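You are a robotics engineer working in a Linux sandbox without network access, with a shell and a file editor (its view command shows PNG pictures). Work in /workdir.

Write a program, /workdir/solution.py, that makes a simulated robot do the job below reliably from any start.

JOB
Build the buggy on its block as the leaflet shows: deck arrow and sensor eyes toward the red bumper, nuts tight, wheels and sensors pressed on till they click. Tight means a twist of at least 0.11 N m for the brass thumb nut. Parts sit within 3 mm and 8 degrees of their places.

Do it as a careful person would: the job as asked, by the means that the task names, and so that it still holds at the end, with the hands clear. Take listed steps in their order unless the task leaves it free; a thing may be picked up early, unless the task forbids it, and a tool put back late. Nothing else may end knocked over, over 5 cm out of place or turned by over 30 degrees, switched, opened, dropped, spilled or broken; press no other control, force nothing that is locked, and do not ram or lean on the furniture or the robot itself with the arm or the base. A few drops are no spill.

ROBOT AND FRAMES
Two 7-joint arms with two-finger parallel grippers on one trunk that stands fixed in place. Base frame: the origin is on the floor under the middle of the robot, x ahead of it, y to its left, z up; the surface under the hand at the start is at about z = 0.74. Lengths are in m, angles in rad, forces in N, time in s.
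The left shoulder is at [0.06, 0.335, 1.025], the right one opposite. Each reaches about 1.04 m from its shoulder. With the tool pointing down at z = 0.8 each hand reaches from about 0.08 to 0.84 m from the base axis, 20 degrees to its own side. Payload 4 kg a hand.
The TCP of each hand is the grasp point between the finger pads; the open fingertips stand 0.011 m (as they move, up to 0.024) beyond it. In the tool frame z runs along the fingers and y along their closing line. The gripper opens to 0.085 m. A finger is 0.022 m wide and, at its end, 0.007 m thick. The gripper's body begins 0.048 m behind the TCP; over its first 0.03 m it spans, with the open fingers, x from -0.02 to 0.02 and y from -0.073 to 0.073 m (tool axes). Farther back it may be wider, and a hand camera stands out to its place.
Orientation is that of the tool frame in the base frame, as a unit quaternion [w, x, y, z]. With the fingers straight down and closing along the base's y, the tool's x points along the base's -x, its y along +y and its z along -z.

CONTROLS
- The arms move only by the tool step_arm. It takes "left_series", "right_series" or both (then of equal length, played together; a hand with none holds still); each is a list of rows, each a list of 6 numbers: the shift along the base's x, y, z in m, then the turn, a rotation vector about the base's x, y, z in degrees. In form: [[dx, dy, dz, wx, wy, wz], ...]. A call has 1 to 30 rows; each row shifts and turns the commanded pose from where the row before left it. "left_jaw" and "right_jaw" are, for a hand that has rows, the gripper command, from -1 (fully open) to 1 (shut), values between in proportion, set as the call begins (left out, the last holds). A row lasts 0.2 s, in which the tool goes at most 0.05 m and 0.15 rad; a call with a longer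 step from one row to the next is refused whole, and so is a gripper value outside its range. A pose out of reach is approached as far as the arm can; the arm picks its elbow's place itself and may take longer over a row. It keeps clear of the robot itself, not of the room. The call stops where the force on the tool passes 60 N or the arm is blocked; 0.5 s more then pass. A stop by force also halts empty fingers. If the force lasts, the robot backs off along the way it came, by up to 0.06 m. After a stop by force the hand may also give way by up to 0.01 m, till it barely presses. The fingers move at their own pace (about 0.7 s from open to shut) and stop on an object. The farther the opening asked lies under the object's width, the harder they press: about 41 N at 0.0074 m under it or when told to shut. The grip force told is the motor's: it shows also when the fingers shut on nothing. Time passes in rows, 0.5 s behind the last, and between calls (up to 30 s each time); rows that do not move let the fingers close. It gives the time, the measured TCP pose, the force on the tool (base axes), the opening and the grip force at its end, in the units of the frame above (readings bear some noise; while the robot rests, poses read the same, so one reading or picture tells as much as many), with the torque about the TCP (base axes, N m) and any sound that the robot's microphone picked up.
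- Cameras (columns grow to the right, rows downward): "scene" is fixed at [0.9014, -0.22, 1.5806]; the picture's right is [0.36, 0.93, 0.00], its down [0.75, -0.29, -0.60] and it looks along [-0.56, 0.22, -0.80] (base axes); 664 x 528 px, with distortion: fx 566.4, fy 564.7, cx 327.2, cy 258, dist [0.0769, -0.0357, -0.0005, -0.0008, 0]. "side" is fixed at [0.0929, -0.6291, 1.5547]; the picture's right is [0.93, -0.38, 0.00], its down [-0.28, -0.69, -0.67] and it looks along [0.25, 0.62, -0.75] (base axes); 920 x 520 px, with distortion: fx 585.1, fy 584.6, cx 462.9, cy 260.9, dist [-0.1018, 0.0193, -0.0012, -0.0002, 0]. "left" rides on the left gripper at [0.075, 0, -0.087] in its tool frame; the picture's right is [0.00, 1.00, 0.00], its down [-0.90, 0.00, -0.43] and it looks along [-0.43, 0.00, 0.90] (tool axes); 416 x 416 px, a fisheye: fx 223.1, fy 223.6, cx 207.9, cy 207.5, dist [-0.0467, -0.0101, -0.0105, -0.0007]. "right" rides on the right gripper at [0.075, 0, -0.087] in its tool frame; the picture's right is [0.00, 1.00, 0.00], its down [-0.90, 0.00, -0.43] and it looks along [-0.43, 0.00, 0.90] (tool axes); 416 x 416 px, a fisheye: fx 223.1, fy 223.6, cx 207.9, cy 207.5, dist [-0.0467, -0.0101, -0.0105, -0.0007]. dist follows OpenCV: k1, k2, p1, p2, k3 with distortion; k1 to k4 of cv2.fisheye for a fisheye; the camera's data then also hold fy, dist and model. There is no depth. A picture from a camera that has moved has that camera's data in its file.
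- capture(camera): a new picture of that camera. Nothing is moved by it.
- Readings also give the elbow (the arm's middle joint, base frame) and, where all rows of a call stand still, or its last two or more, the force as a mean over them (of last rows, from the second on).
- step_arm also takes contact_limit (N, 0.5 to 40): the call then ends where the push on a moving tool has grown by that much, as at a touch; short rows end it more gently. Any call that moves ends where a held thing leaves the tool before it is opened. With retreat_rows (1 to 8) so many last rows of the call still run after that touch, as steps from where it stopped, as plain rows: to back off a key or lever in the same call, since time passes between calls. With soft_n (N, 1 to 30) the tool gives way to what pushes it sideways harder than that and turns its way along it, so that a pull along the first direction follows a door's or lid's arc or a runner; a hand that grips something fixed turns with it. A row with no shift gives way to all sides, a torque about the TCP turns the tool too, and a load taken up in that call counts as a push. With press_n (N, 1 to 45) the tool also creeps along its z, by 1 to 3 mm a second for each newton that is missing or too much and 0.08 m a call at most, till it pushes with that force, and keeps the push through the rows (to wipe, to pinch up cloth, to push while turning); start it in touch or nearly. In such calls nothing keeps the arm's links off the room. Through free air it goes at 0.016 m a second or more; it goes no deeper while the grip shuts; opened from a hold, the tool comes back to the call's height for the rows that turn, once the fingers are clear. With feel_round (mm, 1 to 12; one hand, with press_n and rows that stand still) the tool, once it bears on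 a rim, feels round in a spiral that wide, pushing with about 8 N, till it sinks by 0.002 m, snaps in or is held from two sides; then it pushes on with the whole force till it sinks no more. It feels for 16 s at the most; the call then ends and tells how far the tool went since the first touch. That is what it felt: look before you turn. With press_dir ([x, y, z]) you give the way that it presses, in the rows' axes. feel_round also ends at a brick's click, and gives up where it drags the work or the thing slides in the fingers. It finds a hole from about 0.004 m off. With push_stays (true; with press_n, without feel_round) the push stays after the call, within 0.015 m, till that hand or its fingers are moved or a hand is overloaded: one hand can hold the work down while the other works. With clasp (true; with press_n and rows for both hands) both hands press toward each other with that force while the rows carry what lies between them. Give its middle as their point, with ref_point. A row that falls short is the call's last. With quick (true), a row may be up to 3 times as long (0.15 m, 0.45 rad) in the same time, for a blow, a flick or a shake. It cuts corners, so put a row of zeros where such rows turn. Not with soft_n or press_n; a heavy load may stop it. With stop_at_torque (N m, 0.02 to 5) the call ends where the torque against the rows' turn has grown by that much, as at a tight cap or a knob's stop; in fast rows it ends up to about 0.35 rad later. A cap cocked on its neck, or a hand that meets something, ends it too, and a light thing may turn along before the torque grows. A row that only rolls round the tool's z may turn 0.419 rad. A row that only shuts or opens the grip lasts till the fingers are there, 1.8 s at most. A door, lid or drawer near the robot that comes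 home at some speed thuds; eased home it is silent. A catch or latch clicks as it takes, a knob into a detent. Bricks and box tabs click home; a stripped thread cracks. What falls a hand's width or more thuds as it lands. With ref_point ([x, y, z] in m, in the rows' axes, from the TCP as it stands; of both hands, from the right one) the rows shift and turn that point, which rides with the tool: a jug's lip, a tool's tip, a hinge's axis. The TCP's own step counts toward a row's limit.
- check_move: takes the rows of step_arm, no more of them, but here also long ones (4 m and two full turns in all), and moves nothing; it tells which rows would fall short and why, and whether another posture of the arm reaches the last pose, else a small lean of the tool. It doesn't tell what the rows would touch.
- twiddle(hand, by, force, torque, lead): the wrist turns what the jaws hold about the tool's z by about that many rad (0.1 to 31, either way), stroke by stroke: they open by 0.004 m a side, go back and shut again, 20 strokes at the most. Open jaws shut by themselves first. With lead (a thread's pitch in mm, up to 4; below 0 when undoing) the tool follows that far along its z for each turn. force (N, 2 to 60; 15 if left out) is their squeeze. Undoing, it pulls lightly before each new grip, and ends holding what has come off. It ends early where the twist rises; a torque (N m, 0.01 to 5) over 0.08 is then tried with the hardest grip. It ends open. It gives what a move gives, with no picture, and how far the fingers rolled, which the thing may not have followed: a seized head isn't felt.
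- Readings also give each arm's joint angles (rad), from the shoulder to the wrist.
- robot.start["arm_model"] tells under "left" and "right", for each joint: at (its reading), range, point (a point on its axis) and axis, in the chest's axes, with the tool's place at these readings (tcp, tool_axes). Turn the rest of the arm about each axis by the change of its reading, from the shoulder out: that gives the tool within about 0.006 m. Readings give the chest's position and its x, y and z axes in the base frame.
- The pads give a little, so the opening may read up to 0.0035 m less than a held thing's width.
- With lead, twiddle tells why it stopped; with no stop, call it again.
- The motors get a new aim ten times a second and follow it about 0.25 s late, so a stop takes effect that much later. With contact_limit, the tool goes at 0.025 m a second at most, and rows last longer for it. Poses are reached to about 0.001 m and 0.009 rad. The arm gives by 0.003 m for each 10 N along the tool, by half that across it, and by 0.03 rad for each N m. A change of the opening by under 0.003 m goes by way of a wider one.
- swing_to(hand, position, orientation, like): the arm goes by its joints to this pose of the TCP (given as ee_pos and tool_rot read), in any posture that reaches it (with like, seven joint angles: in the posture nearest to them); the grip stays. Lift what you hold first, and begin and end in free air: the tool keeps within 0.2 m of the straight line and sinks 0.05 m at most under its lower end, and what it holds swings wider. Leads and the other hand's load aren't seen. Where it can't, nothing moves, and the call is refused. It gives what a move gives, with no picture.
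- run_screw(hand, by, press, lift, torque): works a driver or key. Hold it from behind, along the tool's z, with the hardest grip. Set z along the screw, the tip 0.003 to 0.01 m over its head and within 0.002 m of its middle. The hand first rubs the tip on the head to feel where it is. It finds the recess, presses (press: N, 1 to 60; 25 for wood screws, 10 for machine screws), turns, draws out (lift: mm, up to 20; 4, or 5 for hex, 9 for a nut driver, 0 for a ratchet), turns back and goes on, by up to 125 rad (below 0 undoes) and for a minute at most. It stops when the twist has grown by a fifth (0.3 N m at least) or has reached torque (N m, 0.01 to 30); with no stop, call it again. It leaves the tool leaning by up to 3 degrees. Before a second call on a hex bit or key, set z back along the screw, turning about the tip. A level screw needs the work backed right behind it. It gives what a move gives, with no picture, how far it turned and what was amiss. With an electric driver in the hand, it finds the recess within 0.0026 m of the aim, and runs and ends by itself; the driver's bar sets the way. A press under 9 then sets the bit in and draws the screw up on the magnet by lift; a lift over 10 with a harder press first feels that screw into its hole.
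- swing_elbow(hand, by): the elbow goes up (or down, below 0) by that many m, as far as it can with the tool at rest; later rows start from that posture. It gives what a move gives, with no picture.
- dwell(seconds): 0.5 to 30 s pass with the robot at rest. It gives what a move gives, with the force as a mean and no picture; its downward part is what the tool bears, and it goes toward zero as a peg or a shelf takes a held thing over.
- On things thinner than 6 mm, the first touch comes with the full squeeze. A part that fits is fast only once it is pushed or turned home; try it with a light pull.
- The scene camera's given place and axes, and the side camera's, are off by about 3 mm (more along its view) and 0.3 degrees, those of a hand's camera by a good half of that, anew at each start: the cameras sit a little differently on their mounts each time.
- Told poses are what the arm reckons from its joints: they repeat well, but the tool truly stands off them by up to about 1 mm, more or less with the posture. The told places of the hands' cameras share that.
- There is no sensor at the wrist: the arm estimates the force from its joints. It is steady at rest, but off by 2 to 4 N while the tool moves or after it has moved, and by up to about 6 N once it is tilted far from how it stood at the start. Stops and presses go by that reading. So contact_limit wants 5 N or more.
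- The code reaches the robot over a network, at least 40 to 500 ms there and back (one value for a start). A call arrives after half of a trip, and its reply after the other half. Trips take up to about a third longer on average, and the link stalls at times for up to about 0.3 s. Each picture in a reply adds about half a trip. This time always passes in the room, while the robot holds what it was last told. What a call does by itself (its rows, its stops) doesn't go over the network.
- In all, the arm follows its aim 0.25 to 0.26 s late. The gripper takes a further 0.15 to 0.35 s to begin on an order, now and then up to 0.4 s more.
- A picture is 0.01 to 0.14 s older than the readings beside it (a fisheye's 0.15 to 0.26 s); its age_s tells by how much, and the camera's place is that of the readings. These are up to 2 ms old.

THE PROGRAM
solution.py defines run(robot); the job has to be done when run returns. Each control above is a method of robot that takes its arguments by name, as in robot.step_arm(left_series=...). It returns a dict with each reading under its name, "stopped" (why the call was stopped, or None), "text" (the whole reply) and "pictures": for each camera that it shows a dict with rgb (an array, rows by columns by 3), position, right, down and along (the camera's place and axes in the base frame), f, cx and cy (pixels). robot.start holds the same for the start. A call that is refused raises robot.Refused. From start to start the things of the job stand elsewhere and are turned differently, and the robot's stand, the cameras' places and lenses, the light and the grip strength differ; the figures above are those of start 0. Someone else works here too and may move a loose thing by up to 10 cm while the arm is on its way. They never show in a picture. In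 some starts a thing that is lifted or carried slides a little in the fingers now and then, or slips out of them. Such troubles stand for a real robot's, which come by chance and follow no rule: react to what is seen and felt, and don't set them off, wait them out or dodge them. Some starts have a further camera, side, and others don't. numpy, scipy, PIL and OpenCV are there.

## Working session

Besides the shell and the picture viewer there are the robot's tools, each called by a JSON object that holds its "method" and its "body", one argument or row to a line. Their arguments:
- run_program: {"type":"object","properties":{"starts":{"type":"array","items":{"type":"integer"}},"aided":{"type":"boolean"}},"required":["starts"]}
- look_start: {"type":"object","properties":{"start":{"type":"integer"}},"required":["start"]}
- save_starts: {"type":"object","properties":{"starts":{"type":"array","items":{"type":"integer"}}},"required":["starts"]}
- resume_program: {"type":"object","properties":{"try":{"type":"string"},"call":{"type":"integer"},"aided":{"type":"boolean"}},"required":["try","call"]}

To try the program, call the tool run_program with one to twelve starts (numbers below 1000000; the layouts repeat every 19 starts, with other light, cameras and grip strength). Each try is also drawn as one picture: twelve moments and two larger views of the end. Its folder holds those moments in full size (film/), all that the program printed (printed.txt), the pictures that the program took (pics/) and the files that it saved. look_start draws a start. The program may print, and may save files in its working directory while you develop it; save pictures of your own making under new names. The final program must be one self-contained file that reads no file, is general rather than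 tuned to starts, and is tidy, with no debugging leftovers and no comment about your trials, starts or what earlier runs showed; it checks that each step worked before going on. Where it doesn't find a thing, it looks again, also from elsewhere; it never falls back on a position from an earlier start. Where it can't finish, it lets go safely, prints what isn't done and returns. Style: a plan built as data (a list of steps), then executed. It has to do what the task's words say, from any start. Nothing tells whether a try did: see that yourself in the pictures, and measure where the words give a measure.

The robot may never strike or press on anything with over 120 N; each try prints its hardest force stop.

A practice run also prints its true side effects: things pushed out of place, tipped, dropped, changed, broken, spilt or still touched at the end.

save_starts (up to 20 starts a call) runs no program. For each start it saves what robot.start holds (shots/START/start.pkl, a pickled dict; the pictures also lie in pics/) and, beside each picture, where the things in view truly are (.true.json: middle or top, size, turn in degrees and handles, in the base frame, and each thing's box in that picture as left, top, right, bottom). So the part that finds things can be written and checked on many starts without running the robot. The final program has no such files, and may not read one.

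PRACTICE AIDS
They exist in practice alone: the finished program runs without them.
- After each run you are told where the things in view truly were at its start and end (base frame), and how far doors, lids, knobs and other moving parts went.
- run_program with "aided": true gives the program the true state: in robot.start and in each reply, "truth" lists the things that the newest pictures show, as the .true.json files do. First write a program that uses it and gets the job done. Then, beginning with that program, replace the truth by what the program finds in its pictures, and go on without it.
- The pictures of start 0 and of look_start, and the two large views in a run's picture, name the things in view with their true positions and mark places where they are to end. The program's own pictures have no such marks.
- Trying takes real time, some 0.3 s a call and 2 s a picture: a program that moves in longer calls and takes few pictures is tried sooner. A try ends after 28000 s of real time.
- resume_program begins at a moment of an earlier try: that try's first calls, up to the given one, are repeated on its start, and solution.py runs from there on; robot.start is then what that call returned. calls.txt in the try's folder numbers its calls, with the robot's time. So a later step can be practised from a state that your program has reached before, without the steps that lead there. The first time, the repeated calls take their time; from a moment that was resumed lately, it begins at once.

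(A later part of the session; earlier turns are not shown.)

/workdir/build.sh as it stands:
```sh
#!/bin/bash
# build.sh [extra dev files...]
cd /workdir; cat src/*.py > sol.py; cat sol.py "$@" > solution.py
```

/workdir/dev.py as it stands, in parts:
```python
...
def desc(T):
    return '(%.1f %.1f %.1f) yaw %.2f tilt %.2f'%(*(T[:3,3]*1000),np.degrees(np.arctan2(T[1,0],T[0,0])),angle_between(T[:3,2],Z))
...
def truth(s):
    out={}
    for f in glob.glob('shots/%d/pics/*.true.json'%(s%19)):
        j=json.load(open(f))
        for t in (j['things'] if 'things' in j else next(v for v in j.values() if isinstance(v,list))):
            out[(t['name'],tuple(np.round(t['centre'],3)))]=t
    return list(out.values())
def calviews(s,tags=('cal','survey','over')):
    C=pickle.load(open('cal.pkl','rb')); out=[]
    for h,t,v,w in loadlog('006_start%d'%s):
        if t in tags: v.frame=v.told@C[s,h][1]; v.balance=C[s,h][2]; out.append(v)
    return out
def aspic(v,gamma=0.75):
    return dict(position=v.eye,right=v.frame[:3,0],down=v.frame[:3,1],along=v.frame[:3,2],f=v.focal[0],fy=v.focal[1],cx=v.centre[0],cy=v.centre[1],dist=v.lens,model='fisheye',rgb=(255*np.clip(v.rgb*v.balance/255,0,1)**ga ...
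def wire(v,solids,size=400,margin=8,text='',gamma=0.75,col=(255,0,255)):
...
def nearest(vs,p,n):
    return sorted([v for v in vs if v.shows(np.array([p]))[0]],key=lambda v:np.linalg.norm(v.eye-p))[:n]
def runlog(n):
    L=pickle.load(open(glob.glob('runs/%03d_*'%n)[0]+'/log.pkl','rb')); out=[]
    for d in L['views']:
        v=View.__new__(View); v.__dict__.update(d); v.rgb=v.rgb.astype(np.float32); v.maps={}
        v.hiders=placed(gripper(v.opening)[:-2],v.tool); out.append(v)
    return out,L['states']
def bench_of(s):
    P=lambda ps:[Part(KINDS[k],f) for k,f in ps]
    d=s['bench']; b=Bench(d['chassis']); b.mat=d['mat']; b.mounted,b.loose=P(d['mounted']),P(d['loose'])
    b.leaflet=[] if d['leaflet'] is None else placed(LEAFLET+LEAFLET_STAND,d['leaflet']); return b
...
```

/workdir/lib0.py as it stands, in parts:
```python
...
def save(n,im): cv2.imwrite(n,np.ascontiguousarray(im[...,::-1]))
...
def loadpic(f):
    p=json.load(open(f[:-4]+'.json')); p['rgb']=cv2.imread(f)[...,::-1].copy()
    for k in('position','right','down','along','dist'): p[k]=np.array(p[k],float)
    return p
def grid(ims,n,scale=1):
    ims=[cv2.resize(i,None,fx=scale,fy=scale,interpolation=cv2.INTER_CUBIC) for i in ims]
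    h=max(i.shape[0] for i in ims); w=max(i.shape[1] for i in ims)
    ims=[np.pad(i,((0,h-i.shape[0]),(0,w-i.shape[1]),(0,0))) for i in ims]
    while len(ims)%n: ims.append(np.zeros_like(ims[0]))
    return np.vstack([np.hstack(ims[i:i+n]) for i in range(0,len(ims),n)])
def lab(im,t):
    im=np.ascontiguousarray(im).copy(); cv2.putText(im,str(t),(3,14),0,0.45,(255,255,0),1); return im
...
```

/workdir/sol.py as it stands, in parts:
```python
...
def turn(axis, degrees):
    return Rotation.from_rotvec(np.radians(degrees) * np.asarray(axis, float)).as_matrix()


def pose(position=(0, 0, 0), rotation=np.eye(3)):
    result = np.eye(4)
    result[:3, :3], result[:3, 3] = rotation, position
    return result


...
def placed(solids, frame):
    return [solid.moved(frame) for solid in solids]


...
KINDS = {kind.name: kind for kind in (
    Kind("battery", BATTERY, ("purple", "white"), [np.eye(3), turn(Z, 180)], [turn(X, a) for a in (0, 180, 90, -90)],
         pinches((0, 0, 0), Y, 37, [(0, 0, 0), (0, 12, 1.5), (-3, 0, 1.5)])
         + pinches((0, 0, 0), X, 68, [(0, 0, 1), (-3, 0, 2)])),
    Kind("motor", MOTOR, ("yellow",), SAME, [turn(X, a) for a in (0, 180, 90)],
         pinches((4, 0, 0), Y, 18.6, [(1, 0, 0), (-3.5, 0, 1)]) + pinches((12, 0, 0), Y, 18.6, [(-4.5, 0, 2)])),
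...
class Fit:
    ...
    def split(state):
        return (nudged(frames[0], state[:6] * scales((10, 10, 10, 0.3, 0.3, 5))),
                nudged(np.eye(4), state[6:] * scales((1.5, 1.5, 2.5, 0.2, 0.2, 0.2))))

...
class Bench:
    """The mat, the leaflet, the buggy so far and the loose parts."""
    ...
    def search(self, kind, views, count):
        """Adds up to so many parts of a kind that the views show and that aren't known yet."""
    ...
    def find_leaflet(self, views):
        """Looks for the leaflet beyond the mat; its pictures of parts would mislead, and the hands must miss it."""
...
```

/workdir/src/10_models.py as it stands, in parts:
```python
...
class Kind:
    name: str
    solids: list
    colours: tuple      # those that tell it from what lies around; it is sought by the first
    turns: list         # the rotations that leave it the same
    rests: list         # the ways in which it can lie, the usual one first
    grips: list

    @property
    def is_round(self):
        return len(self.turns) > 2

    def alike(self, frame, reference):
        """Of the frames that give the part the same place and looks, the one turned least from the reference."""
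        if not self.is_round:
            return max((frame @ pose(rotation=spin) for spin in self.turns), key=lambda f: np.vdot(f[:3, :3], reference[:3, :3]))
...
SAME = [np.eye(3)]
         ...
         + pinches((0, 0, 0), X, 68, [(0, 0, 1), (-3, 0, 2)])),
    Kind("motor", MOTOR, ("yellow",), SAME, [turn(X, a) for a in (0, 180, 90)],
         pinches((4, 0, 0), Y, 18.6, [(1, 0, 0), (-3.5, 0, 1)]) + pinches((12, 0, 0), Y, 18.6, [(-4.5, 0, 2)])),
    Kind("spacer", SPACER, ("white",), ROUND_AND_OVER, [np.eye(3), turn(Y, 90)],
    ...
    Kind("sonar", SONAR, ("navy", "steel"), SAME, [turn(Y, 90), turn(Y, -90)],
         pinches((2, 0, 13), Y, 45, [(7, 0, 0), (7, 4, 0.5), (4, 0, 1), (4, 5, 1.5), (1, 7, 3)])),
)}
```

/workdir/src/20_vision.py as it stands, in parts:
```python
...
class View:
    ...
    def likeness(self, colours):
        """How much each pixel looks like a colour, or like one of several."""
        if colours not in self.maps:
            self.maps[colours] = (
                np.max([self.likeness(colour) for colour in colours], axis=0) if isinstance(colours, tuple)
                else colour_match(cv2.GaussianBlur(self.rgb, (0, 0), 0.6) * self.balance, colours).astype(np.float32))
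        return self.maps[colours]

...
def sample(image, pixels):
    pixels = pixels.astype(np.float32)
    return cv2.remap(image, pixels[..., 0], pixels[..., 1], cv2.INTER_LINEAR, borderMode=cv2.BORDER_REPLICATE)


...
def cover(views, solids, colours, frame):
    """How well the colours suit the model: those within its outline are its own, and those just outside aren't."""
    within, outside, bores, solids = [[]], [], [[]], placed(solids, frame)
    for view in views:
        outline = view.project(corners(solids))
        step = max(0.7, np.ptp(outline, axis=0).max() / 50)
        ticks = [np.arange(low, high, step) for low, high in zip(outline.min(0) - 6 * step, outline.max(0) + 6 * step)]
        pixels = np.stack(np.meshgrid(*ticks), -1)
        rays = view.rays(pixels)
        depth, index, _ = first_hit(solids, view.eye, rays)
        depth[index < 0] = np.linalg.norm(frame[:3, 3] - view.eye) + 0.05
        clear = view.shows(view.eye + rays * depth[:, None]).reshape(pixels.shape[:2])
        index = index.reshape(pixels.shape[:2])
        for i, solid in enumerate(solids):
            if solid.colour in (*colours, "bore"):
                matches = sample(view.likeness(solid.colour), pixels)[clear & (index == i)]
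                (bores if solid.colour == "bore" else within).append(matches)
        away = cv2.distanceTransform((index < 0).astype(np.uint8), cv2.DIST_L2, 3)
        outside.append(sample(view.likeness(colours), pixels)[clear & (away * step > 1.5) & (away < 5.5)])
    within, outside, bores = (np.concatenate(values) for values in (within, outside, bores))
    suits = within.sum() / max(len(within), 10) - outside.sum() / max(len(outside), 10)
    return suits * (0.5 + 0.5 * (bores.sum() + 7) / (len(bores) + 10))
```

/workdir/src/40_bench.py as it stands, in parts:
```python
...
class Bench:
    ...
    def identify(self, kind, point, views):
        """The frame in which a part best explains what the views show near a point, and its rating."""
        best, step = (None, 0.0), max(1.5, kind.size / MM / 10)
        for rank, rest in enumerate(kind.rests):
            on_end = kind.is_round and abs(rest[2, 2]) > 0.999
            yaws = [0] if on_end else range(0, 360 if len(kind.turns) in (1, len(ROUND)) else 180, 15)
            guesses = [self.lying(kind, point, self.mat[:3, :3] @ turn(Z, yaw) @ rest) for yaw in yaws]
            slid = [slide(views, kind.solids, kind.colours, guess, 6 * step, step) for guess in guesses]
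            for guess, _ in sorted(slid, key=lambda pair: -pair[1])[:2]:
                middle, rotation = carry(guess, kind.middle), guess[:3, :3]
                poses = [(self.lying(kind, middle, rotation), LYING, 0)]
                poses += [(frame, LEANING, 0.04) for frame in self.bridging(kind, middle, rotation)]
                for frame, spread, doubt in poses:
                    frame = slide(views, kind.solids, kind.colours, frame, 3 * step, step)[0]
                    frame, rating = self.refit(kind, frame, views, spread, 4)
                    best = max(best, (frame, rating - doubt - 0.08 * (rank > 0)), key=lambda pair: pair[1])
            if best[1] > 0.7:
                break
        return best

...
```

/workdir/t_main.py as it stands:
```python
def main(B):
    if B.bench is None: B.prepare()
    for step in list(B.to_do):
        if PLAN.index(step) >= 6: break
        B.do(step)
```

```bash
cd /workdir && cat > e3.py <<'E'
from dev import *
vs=calviews(4,('survey',)); T=pickle.load(open('cal.pkl','rb'))[4,'right'][0]; b=Bench(pose([*T[:2,3],0.776],turn(Z,-90))); b.find_leaflet(vs)
import sol; sol.DEBUG=lambda n,p,f,r: print(n,(p*1000).round(),desc(f),round(r,2))
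ps=b.search(KINDS['motor'],vs,4)
save('v/a.png',grid([wire(nearest(vs,p.middle,1)[0],p.solids,400,12,'') for p in ps],4))
print([ (t['centre'],t.get('yaw'),t.get('tilt')) for t in truth(4) if 'motor' in t['name']])
E
python e3.py
```

```text
motor [522. 150. 763.] (521.1 159.3 759.0) yaw -91.06 tilt 0.00 0.84
motor [522. 274. 763.] (521.4 262.5 759.0) yaw 90.09 tilt 0.00 0.69
motor [466. 150. 763.] (467.4 159.5 759.0) yaw -88.06 tilt 180.00 0.7
motor [469. 274. 763.] (467.6 263.4 759.0) yaw 86.38 tilt 0.00 0.77
[([0.461, 0.16, 0.759], 90.0, 90), ([0.529, 0.16, 0.759], 90.0, 90), ([0.461, 0.265, 0.759], -90.0, 90), ([0.529, 0.265, 0.759], -90.0, 90)]
```

View /workdir/v/a.png

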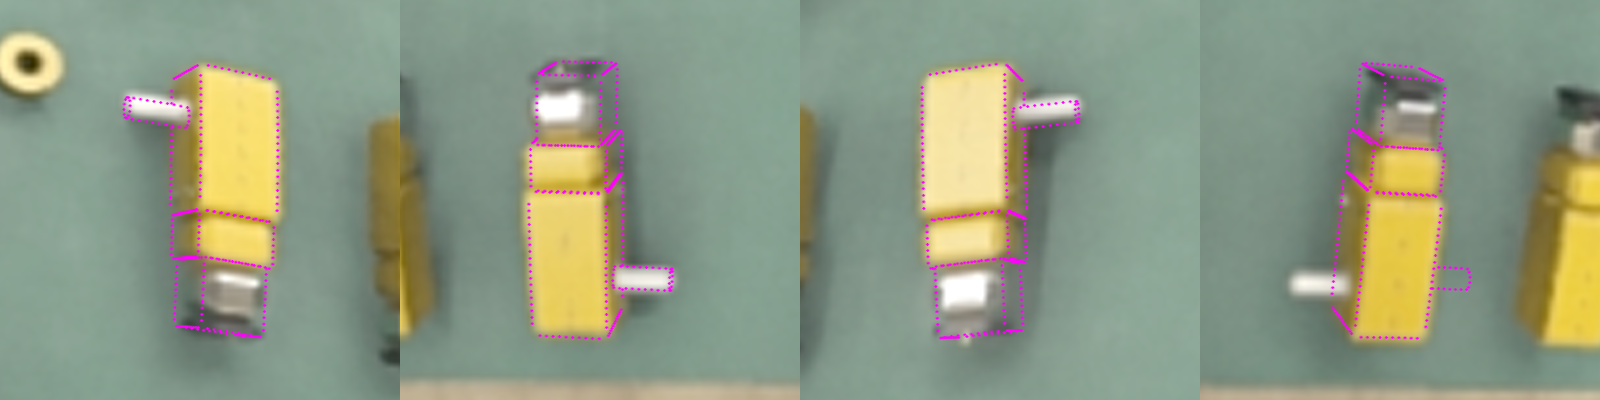

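```bash
cd /workdir && python - <<'E'
p='src/20_vision.py'; s=open(p).read()
s=s.replace('''    within, outside, bores, solids = [[]], [], [[]], placed(solids, frame)''','''    within, outside, solids = {colour: [] for colour in (*colours, "bore")}, [], placed(solids, frame)''')
s=s.replace('''            if solid.colour in (*colours, "bore"):
                matches = sample(view.likeness(solid.colour), pixels)[clear & (index == i)]
                (bores if solid.colour == "bore" else within).append(matches)''','''            if solid.colour in within:
                within[solid.colour].extend(sample(view.likeness(solid.colour), pixels)[clear & (index == i)])''')
s=s.replace('''        outside.append(sample(view.likeness(colours), pixels)[clear & (away * step > 1.5) & (away < 5.5)])
    within, outside, bores = (np.concatenate(values) for values in (within, outside, bores))
    suits = within.sum() / max(len(within), 10) - outside.sum() / max(len(outside), 10)
    return suits * (0.5 + 0.5 * (bores.sum() + 7) / (len(bores) + 10))''','''        outside.extend(sample(view.likeness(colours), pixels)[clear & (away * step > 1.5) & (away < 5.5)])
    bores = within.pop("bore")
    shares = [sum(matches) / max(len(matches), 10) for matches in within.values()]
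    suits = np.average(shares, weights=[len(matches) ** 0.5 + 1e-6 for matches in within.values()])
    return (suits - sum(outside) / max(len(outside), 10)) * (0.5 + 0.5 * (sum(bores) + 7) / (len(bores) + 10))''')
open(p,'w').write(s)
p='src/10_models.py'; s=open(p).read()
s=s.replace('''    rests: list         # the ways in which it can lie, the usual one first
    grips: list
''','''    rests: list         # the ways in which it can lie, the usual ones first
    grips: list
    usual: int = 1      # how many of the rests are usual
''')
s=s.replace('''MOTOR, ("yellow",), SAME''','''MOTOR, ("yellow", "white"), SAME''').replace('''18.6, [(-4.5, 0, 2)])),''','''18.6, [(-4.5, 0, 2)]), usual=2),''')
s=s.replace('''(1, 7, 3)])),''','''(1, 7, 3)]), usual=2),''')
open(p,'w').write(s)
p='src/40_bench.py'; s=open(p).read()
s=s.replace("0.08 * (rank > 0)","0.08 * (rank >= kind.usual)").replace("            if best[1] > 0.7:","            if best[1] > 0.7 and rank + 1 >= kind.usual:")
open(p,'w').write(s)
E
./build.sh t_dev.py t_main.py; python e3.py
```

```text
motor [522. 150. 763.] (521.2 159.2 759.0) yaw -91.91 tilt 0.00 0.82
motor [522. 274. 763.] (521.9 263.6 759.0) yaw 92.37 tilt 180.00 0.75
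motor [466. 150. 763.] (467.2 159.4 759.0) yaw -86.90 tilt 180.00 0.77
motor [469. 274. 763.] (467.4 263.3 759.0) yaw 85.49 tilt 0.01 0.76
[([0.461, 0.16, 0.759], 90.0, 90), ([0.529, 0.16, 0.759], 90.0, 90), ([0.461, 0.265, 0.759], -90.0, 90), ([0.529, 0.265, 0.759], -90.0, 90)]
```

{"method": "run_program", "body": {
  "starts": [0]
}}

```text
start 0: the program ran to its end; ended at 375 s after 168 calls; force stops 0; side effects: none; picture: runs/007_start0/film.png
truly, at the start (base frame, m): purple drive battery middle [0.343, 0.095, 0.757], turned -138.0 degrees; yellow gear motor middle [0.361, 0.209, 0.759], turned 90.0 degrees; white deck spacer middle [0.279, -0.005, 0.759], turned 147.0 degrees; yellow gear motor middle [0.429, 0.209, 0.759], turned 90.0 degrees; white deck spacer middle [0.231, -0.103, 0.759], turned 84.0 degrees; yellow gear motor middle [0.361, 0.315, 0.759], turned -90.0 degrees; white deck spacer middle [0.508, -0.073, 0.759], turned 5.0 degrees; yellow gear motor middle [0.429, 0.315, 0.759], turned -90.0 degrees; white deck spacer middle [0.402, 0.155, 0.759], turned -139.0 degrees; orange buggy deck middle [0.39, -0.202, 0.776], turned -90.0 degrees; white-rimmed road wheel middle [0.512, 0.216, 0.778], turned -90.0 degrees; white-rimmed road wheel middle [0.512, 0.311, 0.778], turned -90.0 degrees; white-rimmed road wheel middle [0.512, -0.154, 0.778], turned -90.0 degrees; white-rimmed road wheel middle [0.512, -0.249, 0.778], turned -90.0 degrees; brass thumb nut middle [0.597, -0.124, 0.745], turned 77.0 degrees; brass thumb nut middle [0.244, -0.305, 0.753], turned 5.0 degrees
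truly, at the end (base frame, m): purple drive battery middle [0.435, 0.028, 0.784], turned 86.0 degrees; yellow gear motor middle [0.385, -0.01, 0.786], turned 86.0 degrees; white deck spacer middle [0.279, -0.005, 0.759], turned 147.0 degrees; yellow gear motor middle [0.48, -0.016, 0.786], turned 87.0 degrees; white deck spacer middle [0.231, -0.103, 0.759], turned 84.0 degrees; yellow gear motor middle [0.39, 0.071, 0.786], turned -94.0 degrees; white deck spacer middle [0.465, -0.06, 0.786], turned -43.0 degrees; yellow gear motor middle [0.485, 0.065, 0.786], turned -94.0 degrees; white deck spacer middle [0.402, 0.155, 0.759], turned -139.0 degrees; orange buggy deck middle [0.39, -0.202, 0.776], turned -90.0 degrees; white-rimmed road wheel middle [0.512, 0.216, 0.778], turned -90.0 degrees; white-rimmed road wheel middle [0.512, 0.311, 0.778], turned -90.0 degrees; white-rimmed road wheel middle [0.512, -0.154, 0.778], turned -90.0 degrees; white-rimmed road wheel middle [0.512, -0.249, 0.778], turned -90.0 degrees; brass thumb nut middle [0.597, -0.124, 0.745], turned 77.0 degrees; brass thumb nut middle [0.244, -0.305, 0.753], turned 5.0 degrees
deg (507.8 -73.1 759.4) yaw -90.0 tilt 0.0
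  #155 t352 step_ l n2  -> [511.  -75.2 811.1] w21.6 F[2.  2.2 0.5]  left joints allow a turn about the tool's z of: [3.491, -3.665]
  #156 t355 step_ l n8 {'contact_limit': 8} -> [510.9 -75.4 780.6] w21.6 F[0.3 1.  1.2]  left joints allow a turn about the tool's z of: [3.665, -3.665]
  #157 t356 step_ l n1 {'left_jaw': 1.0} -> [511.  -75.5 781.1] w12.0 F[0.1 1.3 1. ]  left joints allow a turn about the tool's z of: [3.665, -3.665]
  #158 t357 step_ l n2  -> [510.5 -75.1 801. ] w12.0 F[ 0.9  1.6 -0.9]  left joints allow a turn about the tool's z of: [3.491, -3.665]
  #159 t360 step_ l n11  -> [465.3 -61.9 857.5] w12.0 F[1.  1.8 0.9]  left joints allow a turn about the tool's z of: [2.793, -4.538]
  #160 look 40 bring [465.3 -61.9 857.5] y87 l[-0.  0.] off aim [0.4 1.  0.5] mm [-0.    0.12  0.13] deg [ 31.  47. -24.  76.  20.  61.  36.]
 buggy [ 0.4 -0.8  0. ] mm [-0.    0.01 -0.24] deg (434.9 27.2 775.7) yaw -93.8 tilt 0.1 0.4635951057957755 397
 load [ 0.1 -0.1 -0.1] mm [-0.04 -0.34 -0.  ] deg 0.38180137265822084
STATE i5 call 160 t 360.5
  #161 t363 step_ l n3  -> [465.1 -62.6 847. ] w12.0 F[ 0.5  1.6 -1.8]  left joints allow a turn about the tool's z of: [2.793, -4.538]
  #162 t364 step_ l n1  -> [465.6 -64.2 847.4] w12.0 F[ 0.7  1.  -1.8]  left joints allow a turn about the tool's z of: [2.793, -4.538]
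  #163 t365 step_ l n1  -> [464.7 -63.2 846.7] w12.0 F[ 1.7  0.8 -1.1]  left joints allow a turn about the tool's z of: [2.793, -4.538]
  #164 t366 step_ l n1  -> [464.7 -63.4 847. ] w12.0 F[2.  0.1 0.1]  left joints allow a turn about the tool's z of: [2.793, -4.538]
  #165 t371 step_ l n20 {'contact_limit': 6} -> [465.3 -63.8 807.7] w12.0 F[ 1.  -1.   1.2]  left joints allow a turn about the tool's z of: [2.967, -4.538]
 inserted short -1.3 [ 0.3 -0.2 -1.3] mm [-0.22 -0.18  0.  ] deg
  #166 t372 step_ l n1 {'left_jaw': 0.55} -> [465.2 -63.4 807.2] w18.7 F[ 1.7  1.5 -0.1]  left joints allow a turn about the tool's z of: [2.967, -4.538]
  #167 t374 step_ l n6  -> [464.6 -62.4 852.2] w18.7 F[ 0.6 -0.3 -0.3]  left joints allow a turn about the tool's z of: [2.793, -4.538]
  #168 look 41 do [464.6 -62.4 852.2] y87 l[-1.  0.] off aim [ 0.2  1.4 -0.3] mm [-0.33  0.35  0.  ] deg [ 31.  47. -24.  76.  19.  60.  36.]
 buggy [-0.3 -0.1  0. ] mm [ 0.   -0.    0.13] deg (434.6 27.2 775.7) yaw -93.6 tilt 0.1 0.4807555591457092 441
DONE front left spacer [ 0.7 -0.2 -0.1] mm [ 0.05  0.08 -0.  ] deg
STATE end call 168 t 374.4
```

```bash
cd /workdir && sed -i 's/ left joints allow[^|]*//; s/ right joints allow[^|]*//' runs/007_start0/printed.txt && grep -vE "^  #|cand" runs/007_start0/printed.txt | cut -c1-210 | head -90
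```

```text
 calibrated (435.0 29.8 776.0) yaw -90.0 tilt 0.1 [-0.1  0.2 -0.2] mm [ 0.03  0.01 -0.  ] deg [1.1  1.12 1.16]
 calibrated (434.8 30.1 775.6) yaw -90.0 tilt 0.1 [ 0.2  0.8 -1.3] mm [-0.22 -0.   -0.04] deg [1.3  1.32 1.34]
 leaflet 0.9597753888552951 (715.4 84.9 874.0) yaw -0.2 tilt 60.0
 search deck 1 1.0s ['(389.7 -202.2 765.9) yaw -90.0 tilt 0.1']
 search motor 4 3.2s ['(421.6 209.6 758.9) yaw -92.2 tilt 0.0', '(368.0 209.6 758.9) yaw -89.2 tilt 180.0', '(368.2 314.5 758.9) yaw 89.5 tilt 0.0', '(421.4 314.3 758.9) yaw 91.1 tilt 180.0']
 search battery 1 1.6s ['(342.4 95.1 757.4) yaw 42.8 tilt 0.0']
 search wheel 4 5.0s ['(510.0 -153.8 777.9) yaw 0.4 tilt 90.0', '(509.7 216.6 777.8) yaw -0.1 tilt 90.0', '(509.6 311.5 777.8) yaw 0.4 tilt 90.0', '(510.0 -248.8 777.9) yaw -0.4 tilt 90.0']
 search scanner 1 3.5s []
 search sonar 1 3.0s []
 search nut 4 2.4s ['(466.8 -275.5 752.9) yaw -90.0 tilt 0.0', '(243.3 -305.6 752.9) yaw -90.0 tilt 0.0', '(596.6 -123.9 744.9) yaw -90.0 tilt 0.0', '(477.4 -352.8 744.9) yaw -90.0 tilt 0.0']
 search spacer 4 2.4s ['(278.9 -5.1 759.4) yaw -90.0 tilt 0.0', '(230.7 -103.0 759.4) yaw -90.0 tilt 0.0', '(507.9 -73.1 759.4) yaw -90.0 tilt 0.0', '(401.8 154.9 759.4) yaw -90.0 tilt 0.0']
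STATE s0 call 69 t 162.7
STEP 0 battery
 plan battery (342.4 95.1 757.4) yaw 42.8 tilt 0.0 0.2s left cost 0.5 grip 0.0 m5 pick [342.4  95.1 779.8] y-137 l[-0.  0.] place [434.9  29.9 807.8] y90 l[-0.  0.]
 locate True [-2.7 -2.7  0. ] mm [ 0.   -0.   -1.18] deg (339.8 92.4 757.4) yaw 41.6 tilt 0.0
 buggy [-0.2 -0.1 -0.1] mm [-0.07  0.01  0.  ] deg (434.7 29.8 775.8) yaw -90.0 tilt 0.1 0.534226052218887 992
 load [-0.9 -0.1 -2. ] mm [ 0.03 -3.29 -0.12] deg 0.5224620096828209
STATE i0 call 77 t 205.3
 inserted short 4.6 [0.5 1.2 4.6] mm [-0.59 -0.01 -4.18] deg
 buggy [-0.1 -2.2 -0. ] mm [-0.03  0.   -3.68] deg (434.6 27.6 775.7) yaw -93.7 tilt 0.1 0.5413606670313043 1132
DONE battery [ 0.3  0.8 -0. ] mm [-0.05 -0.31  0.13] deg
STATE s1 call 87 t 235.3
STEP 1 front left motor
 plan motor (421.6 209.6 758.9) yaw -92.2 tilt 0.0 0.5s left cost 2.6 grip 1.0 m5 pick [421.2 198.6 785.1] y88 l[15. -1.] place [471.8 -26.3 813.1] y86 l[15. -1.]
 locate True [-0.6 -1.   0. ] mm [ 0.   -0.    2.47] deg (421.0 208.6 758.9) yaw -89.7 tilt 0.0
 buggy [-0.2 -0.5  0. ] mm [-0.01 -0.01  0.06] deg (434.5 27.2 775.7) yaw -93.6 tilt 0.1 0.5200808931906868 808
 load [ 0.2  0.1 -0. ] mm [-0.05 -0.81  0.23] deg 0.6489475491644908
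STATE i1 call 95 t 249.7
 inserted short -0.8 [ 0.5 -0.3 -0.8] mm [-0.38  0.17  0.38] deg
 buggy [-0.1  0.2 -0. ] mm [-0.02  0.01  0.04] deg (434.3 27.4 775.7) yaw -93.6 tilt 0.1 0.4865982632676876 962
DONE front left motor [ 1.2  0.2 -0. ] mm [-0.    0.13  0.25] deg
STATE s2 call 103 t 260.6
STEP 2 front right motor
 plan motor (368.0 209.6 758.9) yaw -89.2 tilt 180.0 0.4s left cost 2.0 grip 1.0 m5 pick [368.2 198.5 785.2] y91 l[15.  0.] place [390.7 -21.4 813.2] y86 l[15. -1.]
 locate True [ 0.2 -1.1  0. ] mm [ 0.    0.   -1.16] deg (368.2 208.4 758.9) yaw -90.4 tilt 180.0
 buggy [ 0.3  0.  -0. ] mm [-0.02 -0.01 -0.23] deg (434.6 27.4 775.7) yaw -93.8 tilt 0.1 0.42096138477020517 704
 load [-0.6  0.1  0. ] mm [0.11 1.7  0.21] deg 0.6961622333834104
STATE i2 call 111 t 274.6
 inserted short -0.2 [ 0.1 -0.6 -0.2] mm [-0.17 -0.09 -0.04] deg
 buggy [ 0.1 -0.1  0. ] mm [ 0.01 -0.    0.09] deg (434.7 27.3 775.7) yaw -93.7 tilt 0.1 0.41520601860247935 931
DONE front right motor [ 1.5  0.2 -0. ] mm [ 0.12  0.12 -0.47] deg
STATE s3 call 119 t 285.6
STEP 3 rear left motor
 plan motor (421.4 314.3 758.9) yaw 91.1 tilt 180.0 0.4s left cost 2.5 grip 1.0 m5 pick [421.2 325.3 785.1] y-89 l[-15.  -0.] place [478.4  76.2 812.9] y-94 l[-15.   1.]
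 locate True [-0.2 -1.5  0. ] mm [ 0.    0.   -0.66] deg (421.2 312.7 758.9) yaw 90.5 tilt 180.0
 buggy [ 0.1  0.6 -0.1] mm [ 0.01 -0.04  0.1 ] deg (434.8 27.9 775.7) yaw -93.6 tilt 0.1 0.5382571048236391 735
 load [ 0.1  0.1 -0.2] mm [ 0.07  2.76 -0.1 ] deg 0.5202565282392329
STATE i3 call 128 t 305.0
 inserted short 0.9 [-0.  -0.9  0.9] mm [ 0.17 -0.46  0.17] deg
 buggy [-0.4  0.1 -0. ] mm [ 0.02 -0.02 -0.06] deg (434.4 28.0 775.6) yaw -93.7 tilt 0.1 0.5026079865676822 864
DONE rear left motor [-1.5  0.3  0.1] mm [ 0.07 -0.04  0.28] deg
STATE s4 call 136 t 316.8
STEP 4 rear right motor
 plan motor (368.2 314.5 758.9) yaw 89.5 tilt 0.0 0.3s left cost 2.5 grip 1.0 m5 pick [368.3 325.5 785.1] y-90 l[-15.   0.] place [397.3  82.  812.8] y-94 l[-15.   1.]
 locate True [ 0.3 -1.8  0. ] mm [ 0.  -0.   0.9] deg (368.4 312.7 758.9) yaw 90.4 tilt 0.0
 buggy [ 0.  -0.4 -0. ] mm [0.01 0.01 0.05] deg (434.5 27.6 775.6) yaw -93.6 tilt 0.1 0.5201017912993419 644
 load [ 1.1  0.  -0.3] mm [-0.23  3.65  0.23] deg 0.5210999004818818
STATE i4 call 144 t 331.1
 inserted short 1.6 [ 0.6 -0.1  1.6] mm [-0.29 -0.04 -0.1 ] deg
 buggy [ 0.1  0.4 -0. ] mm [ 0.01 -0.01  0.09] deg (434.5 28.0 775.6) yaw -93.5 tilt 0.1 0.44168254023173364 847
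DONE rear right motor [0.6 0.4 0.1] mm [ 0.06  0.01 -0.11] deg
STATE s5 call 152 t 342.7
STEP 5 front left spacer
 plan spacer (507.9 -73.1 759.4) yaw -90.0 tilt 0.0 1.5s left cost 0.4 grip 0.3 m5 pick [510.7 -75.9 781.1] y135 l[-0.  0.] place [465. -63. 809.] y86 l[-0. -0.]
 locate True [-0.1  0.  -0. ] mm [ 0.  0. -0.] deg (507.8 -73.1 759.4) yaw -90.0 tilt 0.0
 buggy [ 0.4 -0.8  0. ] mm [-0.    0.01 -0.24] deg (434.9 27.2 775.7) yaw -93.8 tilt 0.1 0.4635951057957755 397
 load [ 0.1 -0.1 -0.1] mm [-0.04 -0.34 -0.  ] deg 0.38180137265822084
STATE i5 call 160 t 360.5
 inserted short -1.3 [ 0.3 -0.2 -1.3] mm [-0.22 -0.18  0.  ] deg
 buggy [-0.3 -0.1  0. ] mm [ 0.   -0.    0.13] deg (434.6 27.2 775.7) yaw -93.6 tilt 0.1 0.4807555591457092 441
DONE front left spacer [ 0.7 -0.2 -0.1] mm [ 0.05  0.08 -0.  ] deg
STATE end call 168 t 374.4
```

View /workdir/runs/007_start0/film.png

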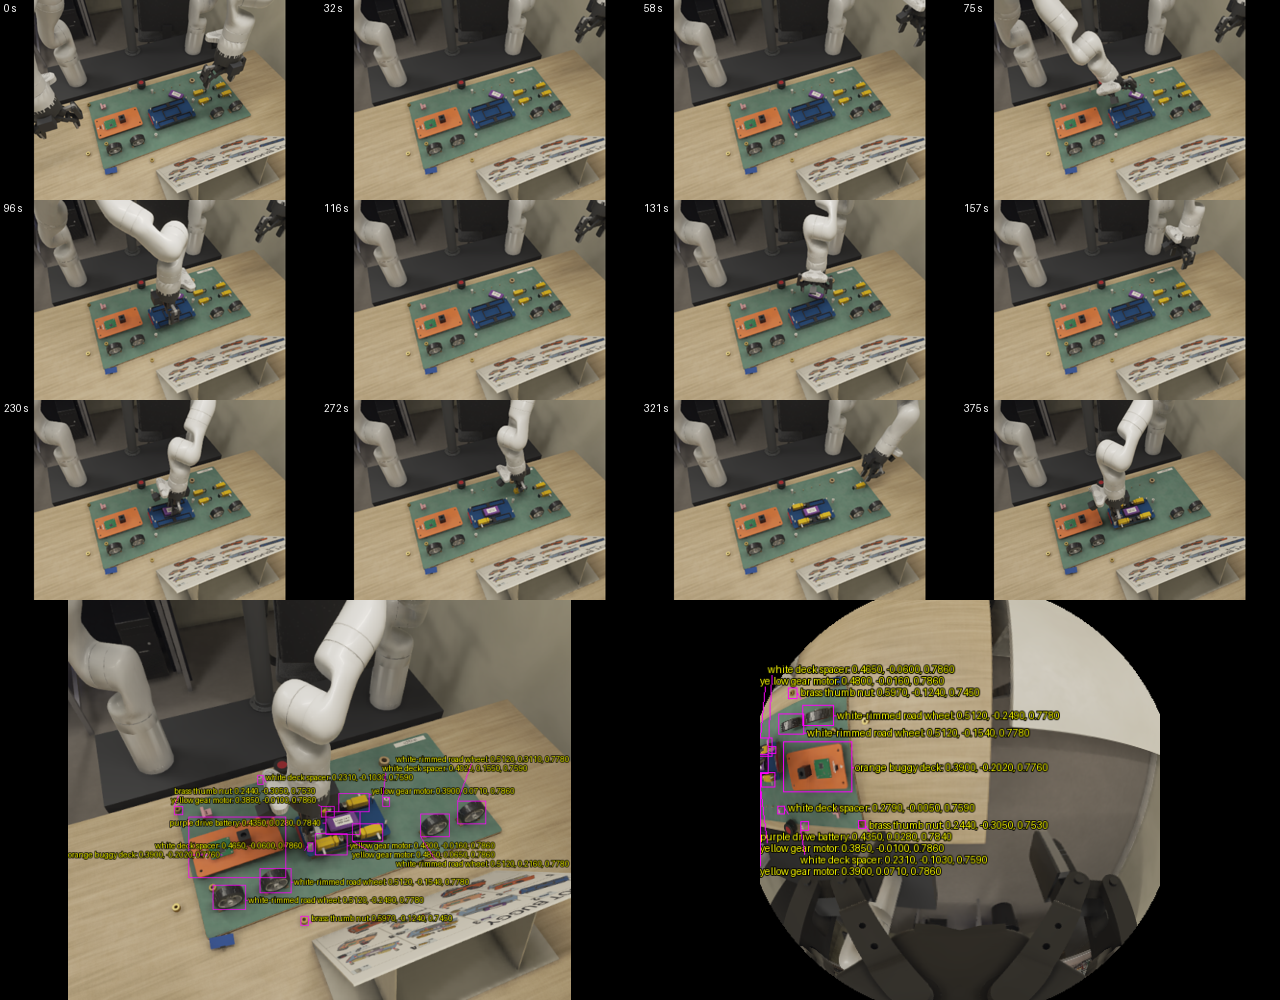

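```bash
cd /workdir && sed -n '/^STATE s0/,/^STATE s2/p' runs/007_start0/printed.txt | grep "^  #" | cut -c1-420; grep -E "cand (scanner|sonar)" runs/007_start0/printed.txt | head -20; grep -E "^  #([0-9]|1[0-9]|2[0-9]) " runs/007_start0/printed.txt | cut -c1-150 | grep -E "swing|REF|check"; cat > e4.py <<'E'
from dev import *
vs,S=runlog(7)
ims=[]
for v in vs:
    if v.n in range(70,104):
        b=bench_of(v.state); print(v.n,v.tag[0])
        ims.append(lab(aspic(v)['rgb'],v.n))
save('v/a.png',grid(ims,3,1.25))
E
python e4.py
```

```text
  #70 t192 step_ l n23 {'left_jaw': -0.11} -> [342.9  94.9 824.1] w47.3 F[0.8 1.  0.4] 
  #71 look 24 pick [342.9  94.9 824.1] y-137 l[-0.  0.] off aim [ 0.5 -0.2 -0.7] mm [-0.04  0.1  -0.02] deg [ 52.  28.  17. 120. -14.  34. -68.]
  #72 t194 step_ l n2  -> [339.9  92.  809.8] w47.3 F[ 0.7  1.  -0.2] 
  #73 t197 step_ l n8 {'contact_limit': 8} -> [340.   92.3 779.5] w47.3 F[2.4 0.8 0.5] 
  #74 t199 step_ l n1 {'left_jaw': 1.0} -> [340.  92. 780.] w36.7 F[ 1.8  0.1 -0.5] 
  #75 t200 step_ l n2  -> [339.5  92.2 800.2] w36.7 F[ 0.5  1.8 -1.8] 
  #76 t205 step_ l n21  -> [435.3  29.4 828.5] w36.7 F[1.  0.7 0.1] 
  #77 look 25 bring [435.3  29.4 828.5] y90 l[-0. -0.] off aim [ 0.4 -0.5  0.7] mm [-0.16 -0.01  0.32] deg [ 26.  39. -20.  96.  17.  47.  37.]
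  #78 t207 step_ l n3  -> [435.1  29.3 815.9] w36.7 F[ 0.2  0.3 -1.5] 
  #79 t208 step_ l n1  -> [435.2  30.6 816. ] w36.7 F[ 0.6 -0.3  0.1] 
  #80 t210 step_ l n1  -> [434.   29.7 816.6] w36.7 F[ 0.5  1.4 -1.1] 
  #81 t211 step_ l n1  -> [434.5  30.5 815.8] w36.7 F[ 0.6  2.5 -0.8] 
  #82 t213 step_ l n6 {'contact_limit': 6} -> [434.6  30.5 811.7] w36.7 F[0.6 1.3 1. ] STOP stopped in row 5 (left hand): the force on the tool changed by as much as was asked; the commanded pose now lies on the row's line, as far along as the tool got| stopped in row 5 (left hand): the force on the tool changed by as much as was asked; the commanded pose now lies on the row's line, as far along as the tool got
  #83 t230 step_ l n5 {'press_n': 10, 'press_dir': [-0.0, -0.0, -1.0], 'feel_round': 3} -> [434.3  31.8 810.5] w36.7 F[-1.9  4.   9.1] | the left tool went since the first touch: [-0.0007, 0.0013, -0.001]
  #84 t232 step_ l n4 {'contact_limit': 10} -> [435.2  31.5 810.5] w36.7 F[-0.4  2.5  1. ] STOP stopped in row 4 (left hand): the force on the tool changed by as much as was asked; the commanded pose now lies on the row's line, as far along as the tool got| stopped in row 4 (left hand): the force on the tool changed by as much as was asked; the commanded pose now lies on the row's line, as far along as the tool got
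  #85 t233 step_ l n1 {'left_jaw': -0.03} -> [435.6  31.5 810.5] w43.9 F[0.2 1.1 0.1] 
  #86 t235 step_ l n6  -> [436.   34.6 854.6] w43.9 F[2.1 0.9 0.3] 
  #87 look 26 do [436.   34.6 854.6] y86 l[-3.  0.] off aim [ 0.6  0.1 -0.8] mm [ 0.4 -0.1  0. ] deg [ 20.  37. -25.  98.  16.  47.  44.]
  #88 t239 step_ l n8 {'left_jaw': 0.33} -> [421.1 187.2 827.6] w28.8 F[ 0.2  1.4 -1.3] 
  #89 look 27 pick [421.1 187.2 827.6] y88 l[16. -0.] off aim [ 0.4  0.2 -1. ] mm [0.61 0.06 0.29] deg [ 22.  35. -14. 109.  28.  50.  37.]
  #90 t241 step_ l n1  -> [422.  190.1 813.2] w28.8 F[-0.6  0.8 -0.3] 
  #91 t244 step_ l n8 {'contact_limit': 8} -> [422.  197.9 784.1] w28.8 F[ 1.1  2.7 -0.8] 
  #92 t245 step_ l n1 {'left_jaw': 1.0} -> [422.  198.  784.6] w19.2 F[ 1.6  1.9 -1.2] 
  #93 t246 step_ l n2  -> [421.5 197.9 804.8] w19.2 F[ 0.2  0.4 -1.1] 
  #94 t250 step_ l n11  -> [472.2 -25.7 832.3] w19.2 F[ 0.9  1.4 -1. ] 
  #95 look 28 bring [472.2 -25.7 832.3] y86 l[15. -1.] off aim [ 0.4  0.5 -0.8] mm [0.47 0.17 0.18] deg [ 39.  52. -16.  69.  24.  74.  34.]
  #96 t252 step_ l n3  -> [472.5 -25.2 821.7] w18.7 F[1.1 1.3 0.1] 
  #97 t253 step_ l n1  -> [471.9 -25.  822.2] w18.7 F[-0.3  1.  -0.1] 
  #98 t254 step_ l n1  -> [471.1 -26.1 821.8] w18.7 F[ 0.9  1.  -0.4] 
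  #99 t255 step_ l n1  -> [472.1 -26.3 821.5] w18.7 F[ 1.1  1.4 -0.1] 
  #100 t257 step_ l n6 {'contact_limit': 6} -> [472.3 -26.1 811.9] w18.7 F[ 0.   1.8 -0.5] 
  #101 t259 step_ l n1 {'left_jaw': 0.4} -> [472.3 -26.  811.9] w25.9 F[-0.4  2.1 -0.5] 
  #102 t261 step_ l n6  -> [471.1 -36.3 855.8] w25.7 F[1.2 1.3 0.4] 
  #103 look 29 do [471.1 -36.3 855.8] y87 l[14. -1.] off aim [ 0.1  1.1 -0.3] mm [0.33 0.19 0.34] deg [ 39.  51. -17.  67.  23.  76.  34.]
    cand scanner [217.  -43.5 769. ] (221.4 -44.5 748.9) yaw -90.2 tilt 0.0 0.43
    cand sonar [ 580.8 -283.9  750.9] (564.4 -280.7 752.7) yaw -155.3 tilt 90.0 0.34
  #2 t11 swing r n0 {'position': [0.42, -0.54, 1.06]} -> [ 420.2 -540.1 1060.4] w85.2 F[-0.7  0.8 -1. ]  
  #5 t32 swing l n0 {'position': [0.42, 0.42, 1.06]} -> [ 420.3  419.7 1059.8] w85.2 F[ 0.8  0.4 -1.1]  
  #9 t48 swing r n0 {'position': [0.42, -0.54, 1.06]} -> [ 419.9 -540.1 1060.3] w85.2 F[0.8 1.9 1.2]  
  #13 t64 swing l n0 {'position': [0.42, 0.42, 1.06]} -> [ 419.7  419.4 1059.7] w85.2 F[ 0.8 -1.1 -0.5]  
71 pick
77 bring
87 do
89 pick
95 bring
103 do
```

View /workdir/v/a.png

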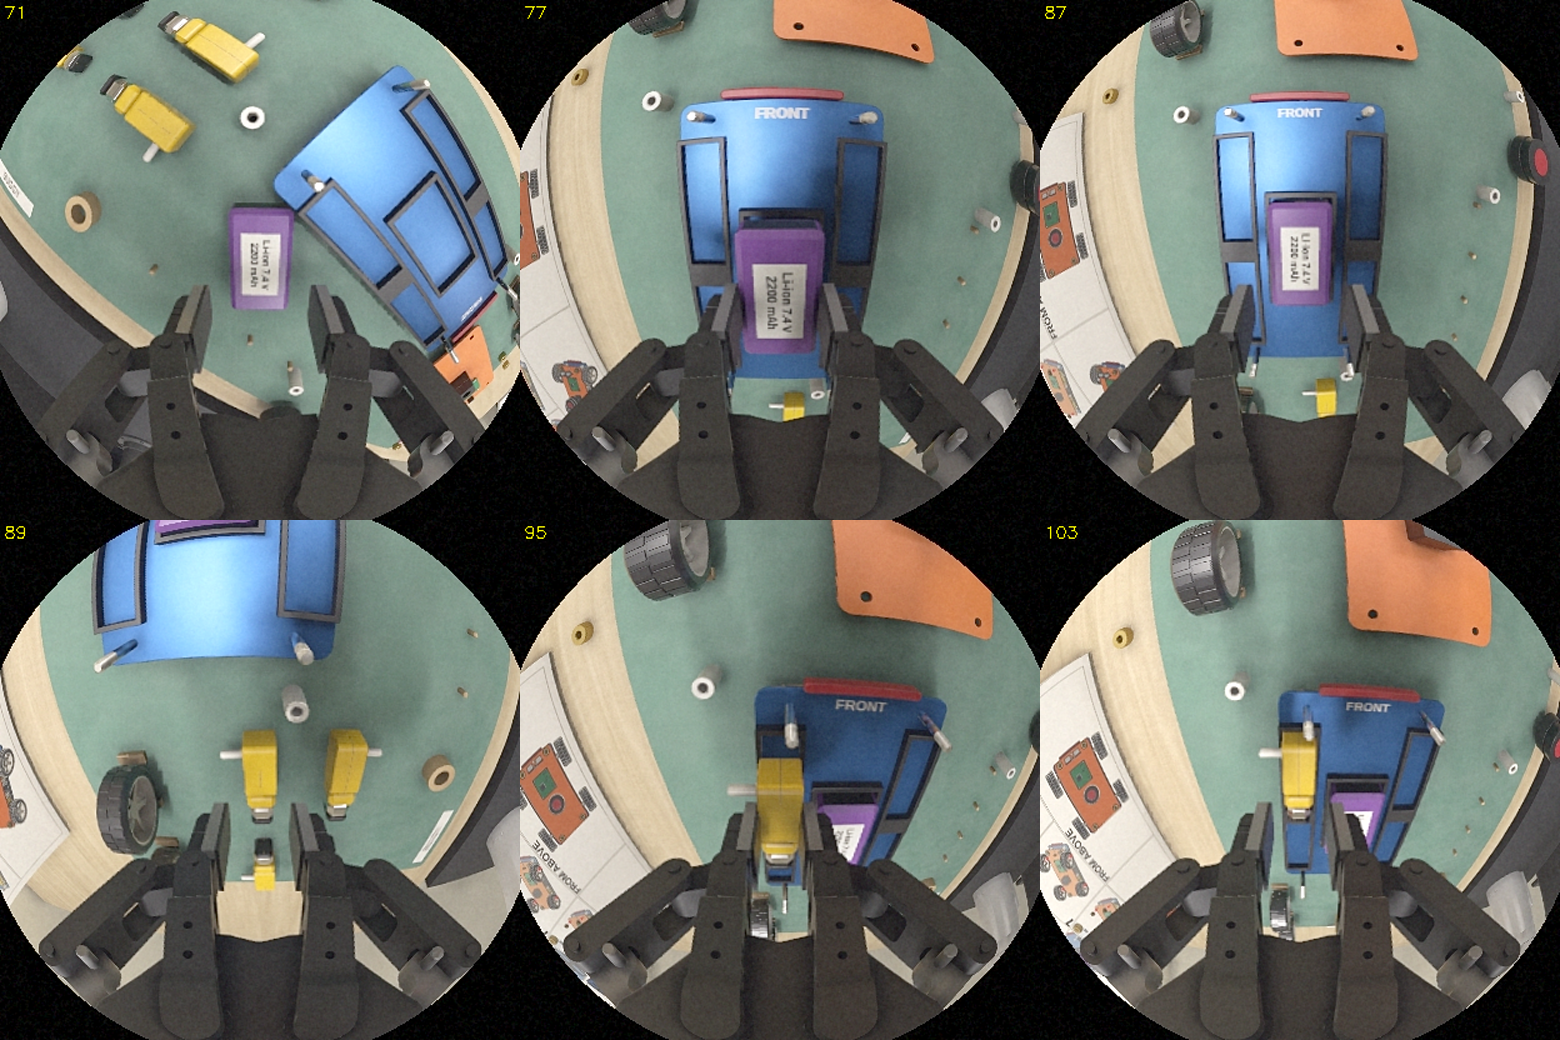

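```bash
cd /workdir && cat bundle.py; cat > e4.py <<'E'
from dev import *
ims=[]
for f in sorted(glob.glob('runs/003_start0/pics/0*_*t.png'))+sorted(glob.glob('runs/004_start0/pics/0*_*t.png'))+sorted(glob.glob('runs/005_start0/pics/0*_*t.png')):
    p=loadpic(f); ims.append(lab(cv2.resize(p['rgb'],(208,208),interpolation=cv2.INTER_AREA),f[5:8]+' '+f.split('/')[-1][:5]))
print(len(ims)); save('v/a.png',grid(ims,9))
E
python e4.py
```

```text
from dev import *
def owners(solids,pts):
    """solid index and normalised local coords for edge points"""
    best=np.full(len(pts),1e9); own=np.zeros(len(pts),int); loc=np.zeros_like(pts)
    for i,s in enumerate(solids):
        if s.vague: continue
        l=(pts-s.frame[:3,3])@s.frame[:3,:3]
        if s.is_round:
            e=np.abs(np.hypot(l[:,0],l[:,1])-s.half[0])+np.maximum(np.abs(l[:,2])-s.half[2],0)
        else:
            d=np.sort(np.abs(np.abs(l)-s.half),1); e=d[:,0]+d[:,1]+np.maximum(np.abs(l)-s.half,0).sum(1)
        m=e<best; best[m]=e[m]; own[m]=i; loc[m]=(l/s.half)[m]
    return own,loc
def bundle(obs,make,p0,colour,frames,mounts,free_mount=True,widths=(3,2,1.5,1.2,1.2),pspread=(5,5,5,2,2,2),psig=2.0,per_view=0.0,verbose=True):
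    """obs: list of (view, frame key, mount key). p0: dict of params (mm)."""
    names=list(p0); fk=list(frames); mk=list(mounts)
    nP,nF,nM=len(names),len(fk),len(mk); nV=len(obs) if per_view else 0
    sig=np.r_[np.full(nP,psig),np.tile(np.r_[np.array(pspread[:3])*MM,np.radians(pspread[3:])],nF),np.tile(np.r_[[2e-3]*3,[0.005]*3] if free_mount else [1e-8]*6,nM),np.tile(np.r_[[per_view*MM]*3,[per_view*0.002]*3],nV)]
    x=np.zeros(len(sig))
    def unpack(x):
        x=x*sig
        P={n:p0[n]+x[i] for i,n in enumerate(names)}
        F={k:nudged(frames[k],x[nP+6*i:nP+6*i+6]) for i,k in enumerate(fk)}
        M={k:nudged(mounts[k],x[nP+6*nF+6*i:][:6]) for i,k in enumerate(mk)}
        E=x[nP+6*nF+6*nM:].reshape(-1,6) if nV else np.zeros((len(obs),6))
        return P,F,M,E
    for w in widths:
        P,F,M,E=unpack(x); S=make(**P); data=[]
        for j,(v,f,m) in enumerate(obs):
            v.frame=nudged(v.told@M[m],E[j])
            e=visible_edges(v,S,F[f],colour)
            if len(e[0])==0: data.append(None); continue
            px,n,miss,wt=find_edges(v,F[f],e,colour,w)
            own,loc=owners(S,e[0]); k=wt>0.05
            data.append((own[k],loc[k],(px+n*miss[:,None])[k],n[k],wt[k]))
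        def res(x):
            P,F,M,E=unpack(x); S=make(**P); out=[]
            Rs=np.array([s.frame[:3,:3] for s in S]); ts=np.array([s.frame[:3,3] for s in S]); hs=np.array([s.half for s in S])
            for j,((v,f,m),d) in enumerate(zip(obs,data)):
                if d is None: continue
                own,loc,px,n,wt=d
                v.frame=nudged(v.told@M[m],E[j])
                pts=np.einsum('nij,nj->ni',Rs[own],loc*hs[own])+ts[own]
                out.append(((v.project(carry(F[f],pts))-px)*n).sum(1))
            return np.concatenate(out)
        wt=np.concatenate([d[4] for d in data if d is not None])
        r=res(x); J=np.stack([(res(x+1e-2*e)-r)/1e-2 for e in np.eye(len(x))],1)
        st=np.zeros(len(x))
        for sc in np.array([0.8,0.5,0.35,0.3])*w:
            t=wt/(1+((r+J@st)/sc)**2)/0.5**2
            H=J.T*t@J+np.eye(len(x)); st=np.linalg.solve(H,-J.T*t@r-x)
        x=x+st
        if verbose: print(w,len(r),'med',np.median(np.abs(r+J@st)).round(3))
    P,F,M,E=unpack(x); sd=np.sqrt(np.diag(np.linalg.inv(H)))*sig
    if verbose: print(','.join('%s=%.2f'%(n,P[n]) for n in names),'| sd',sd[:nP].round(2))
    for j,(v,f,m) in enumerate(obs): v.frame=nudged(v.told@M[m],E[j])
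    return P,F,M,E
70
```

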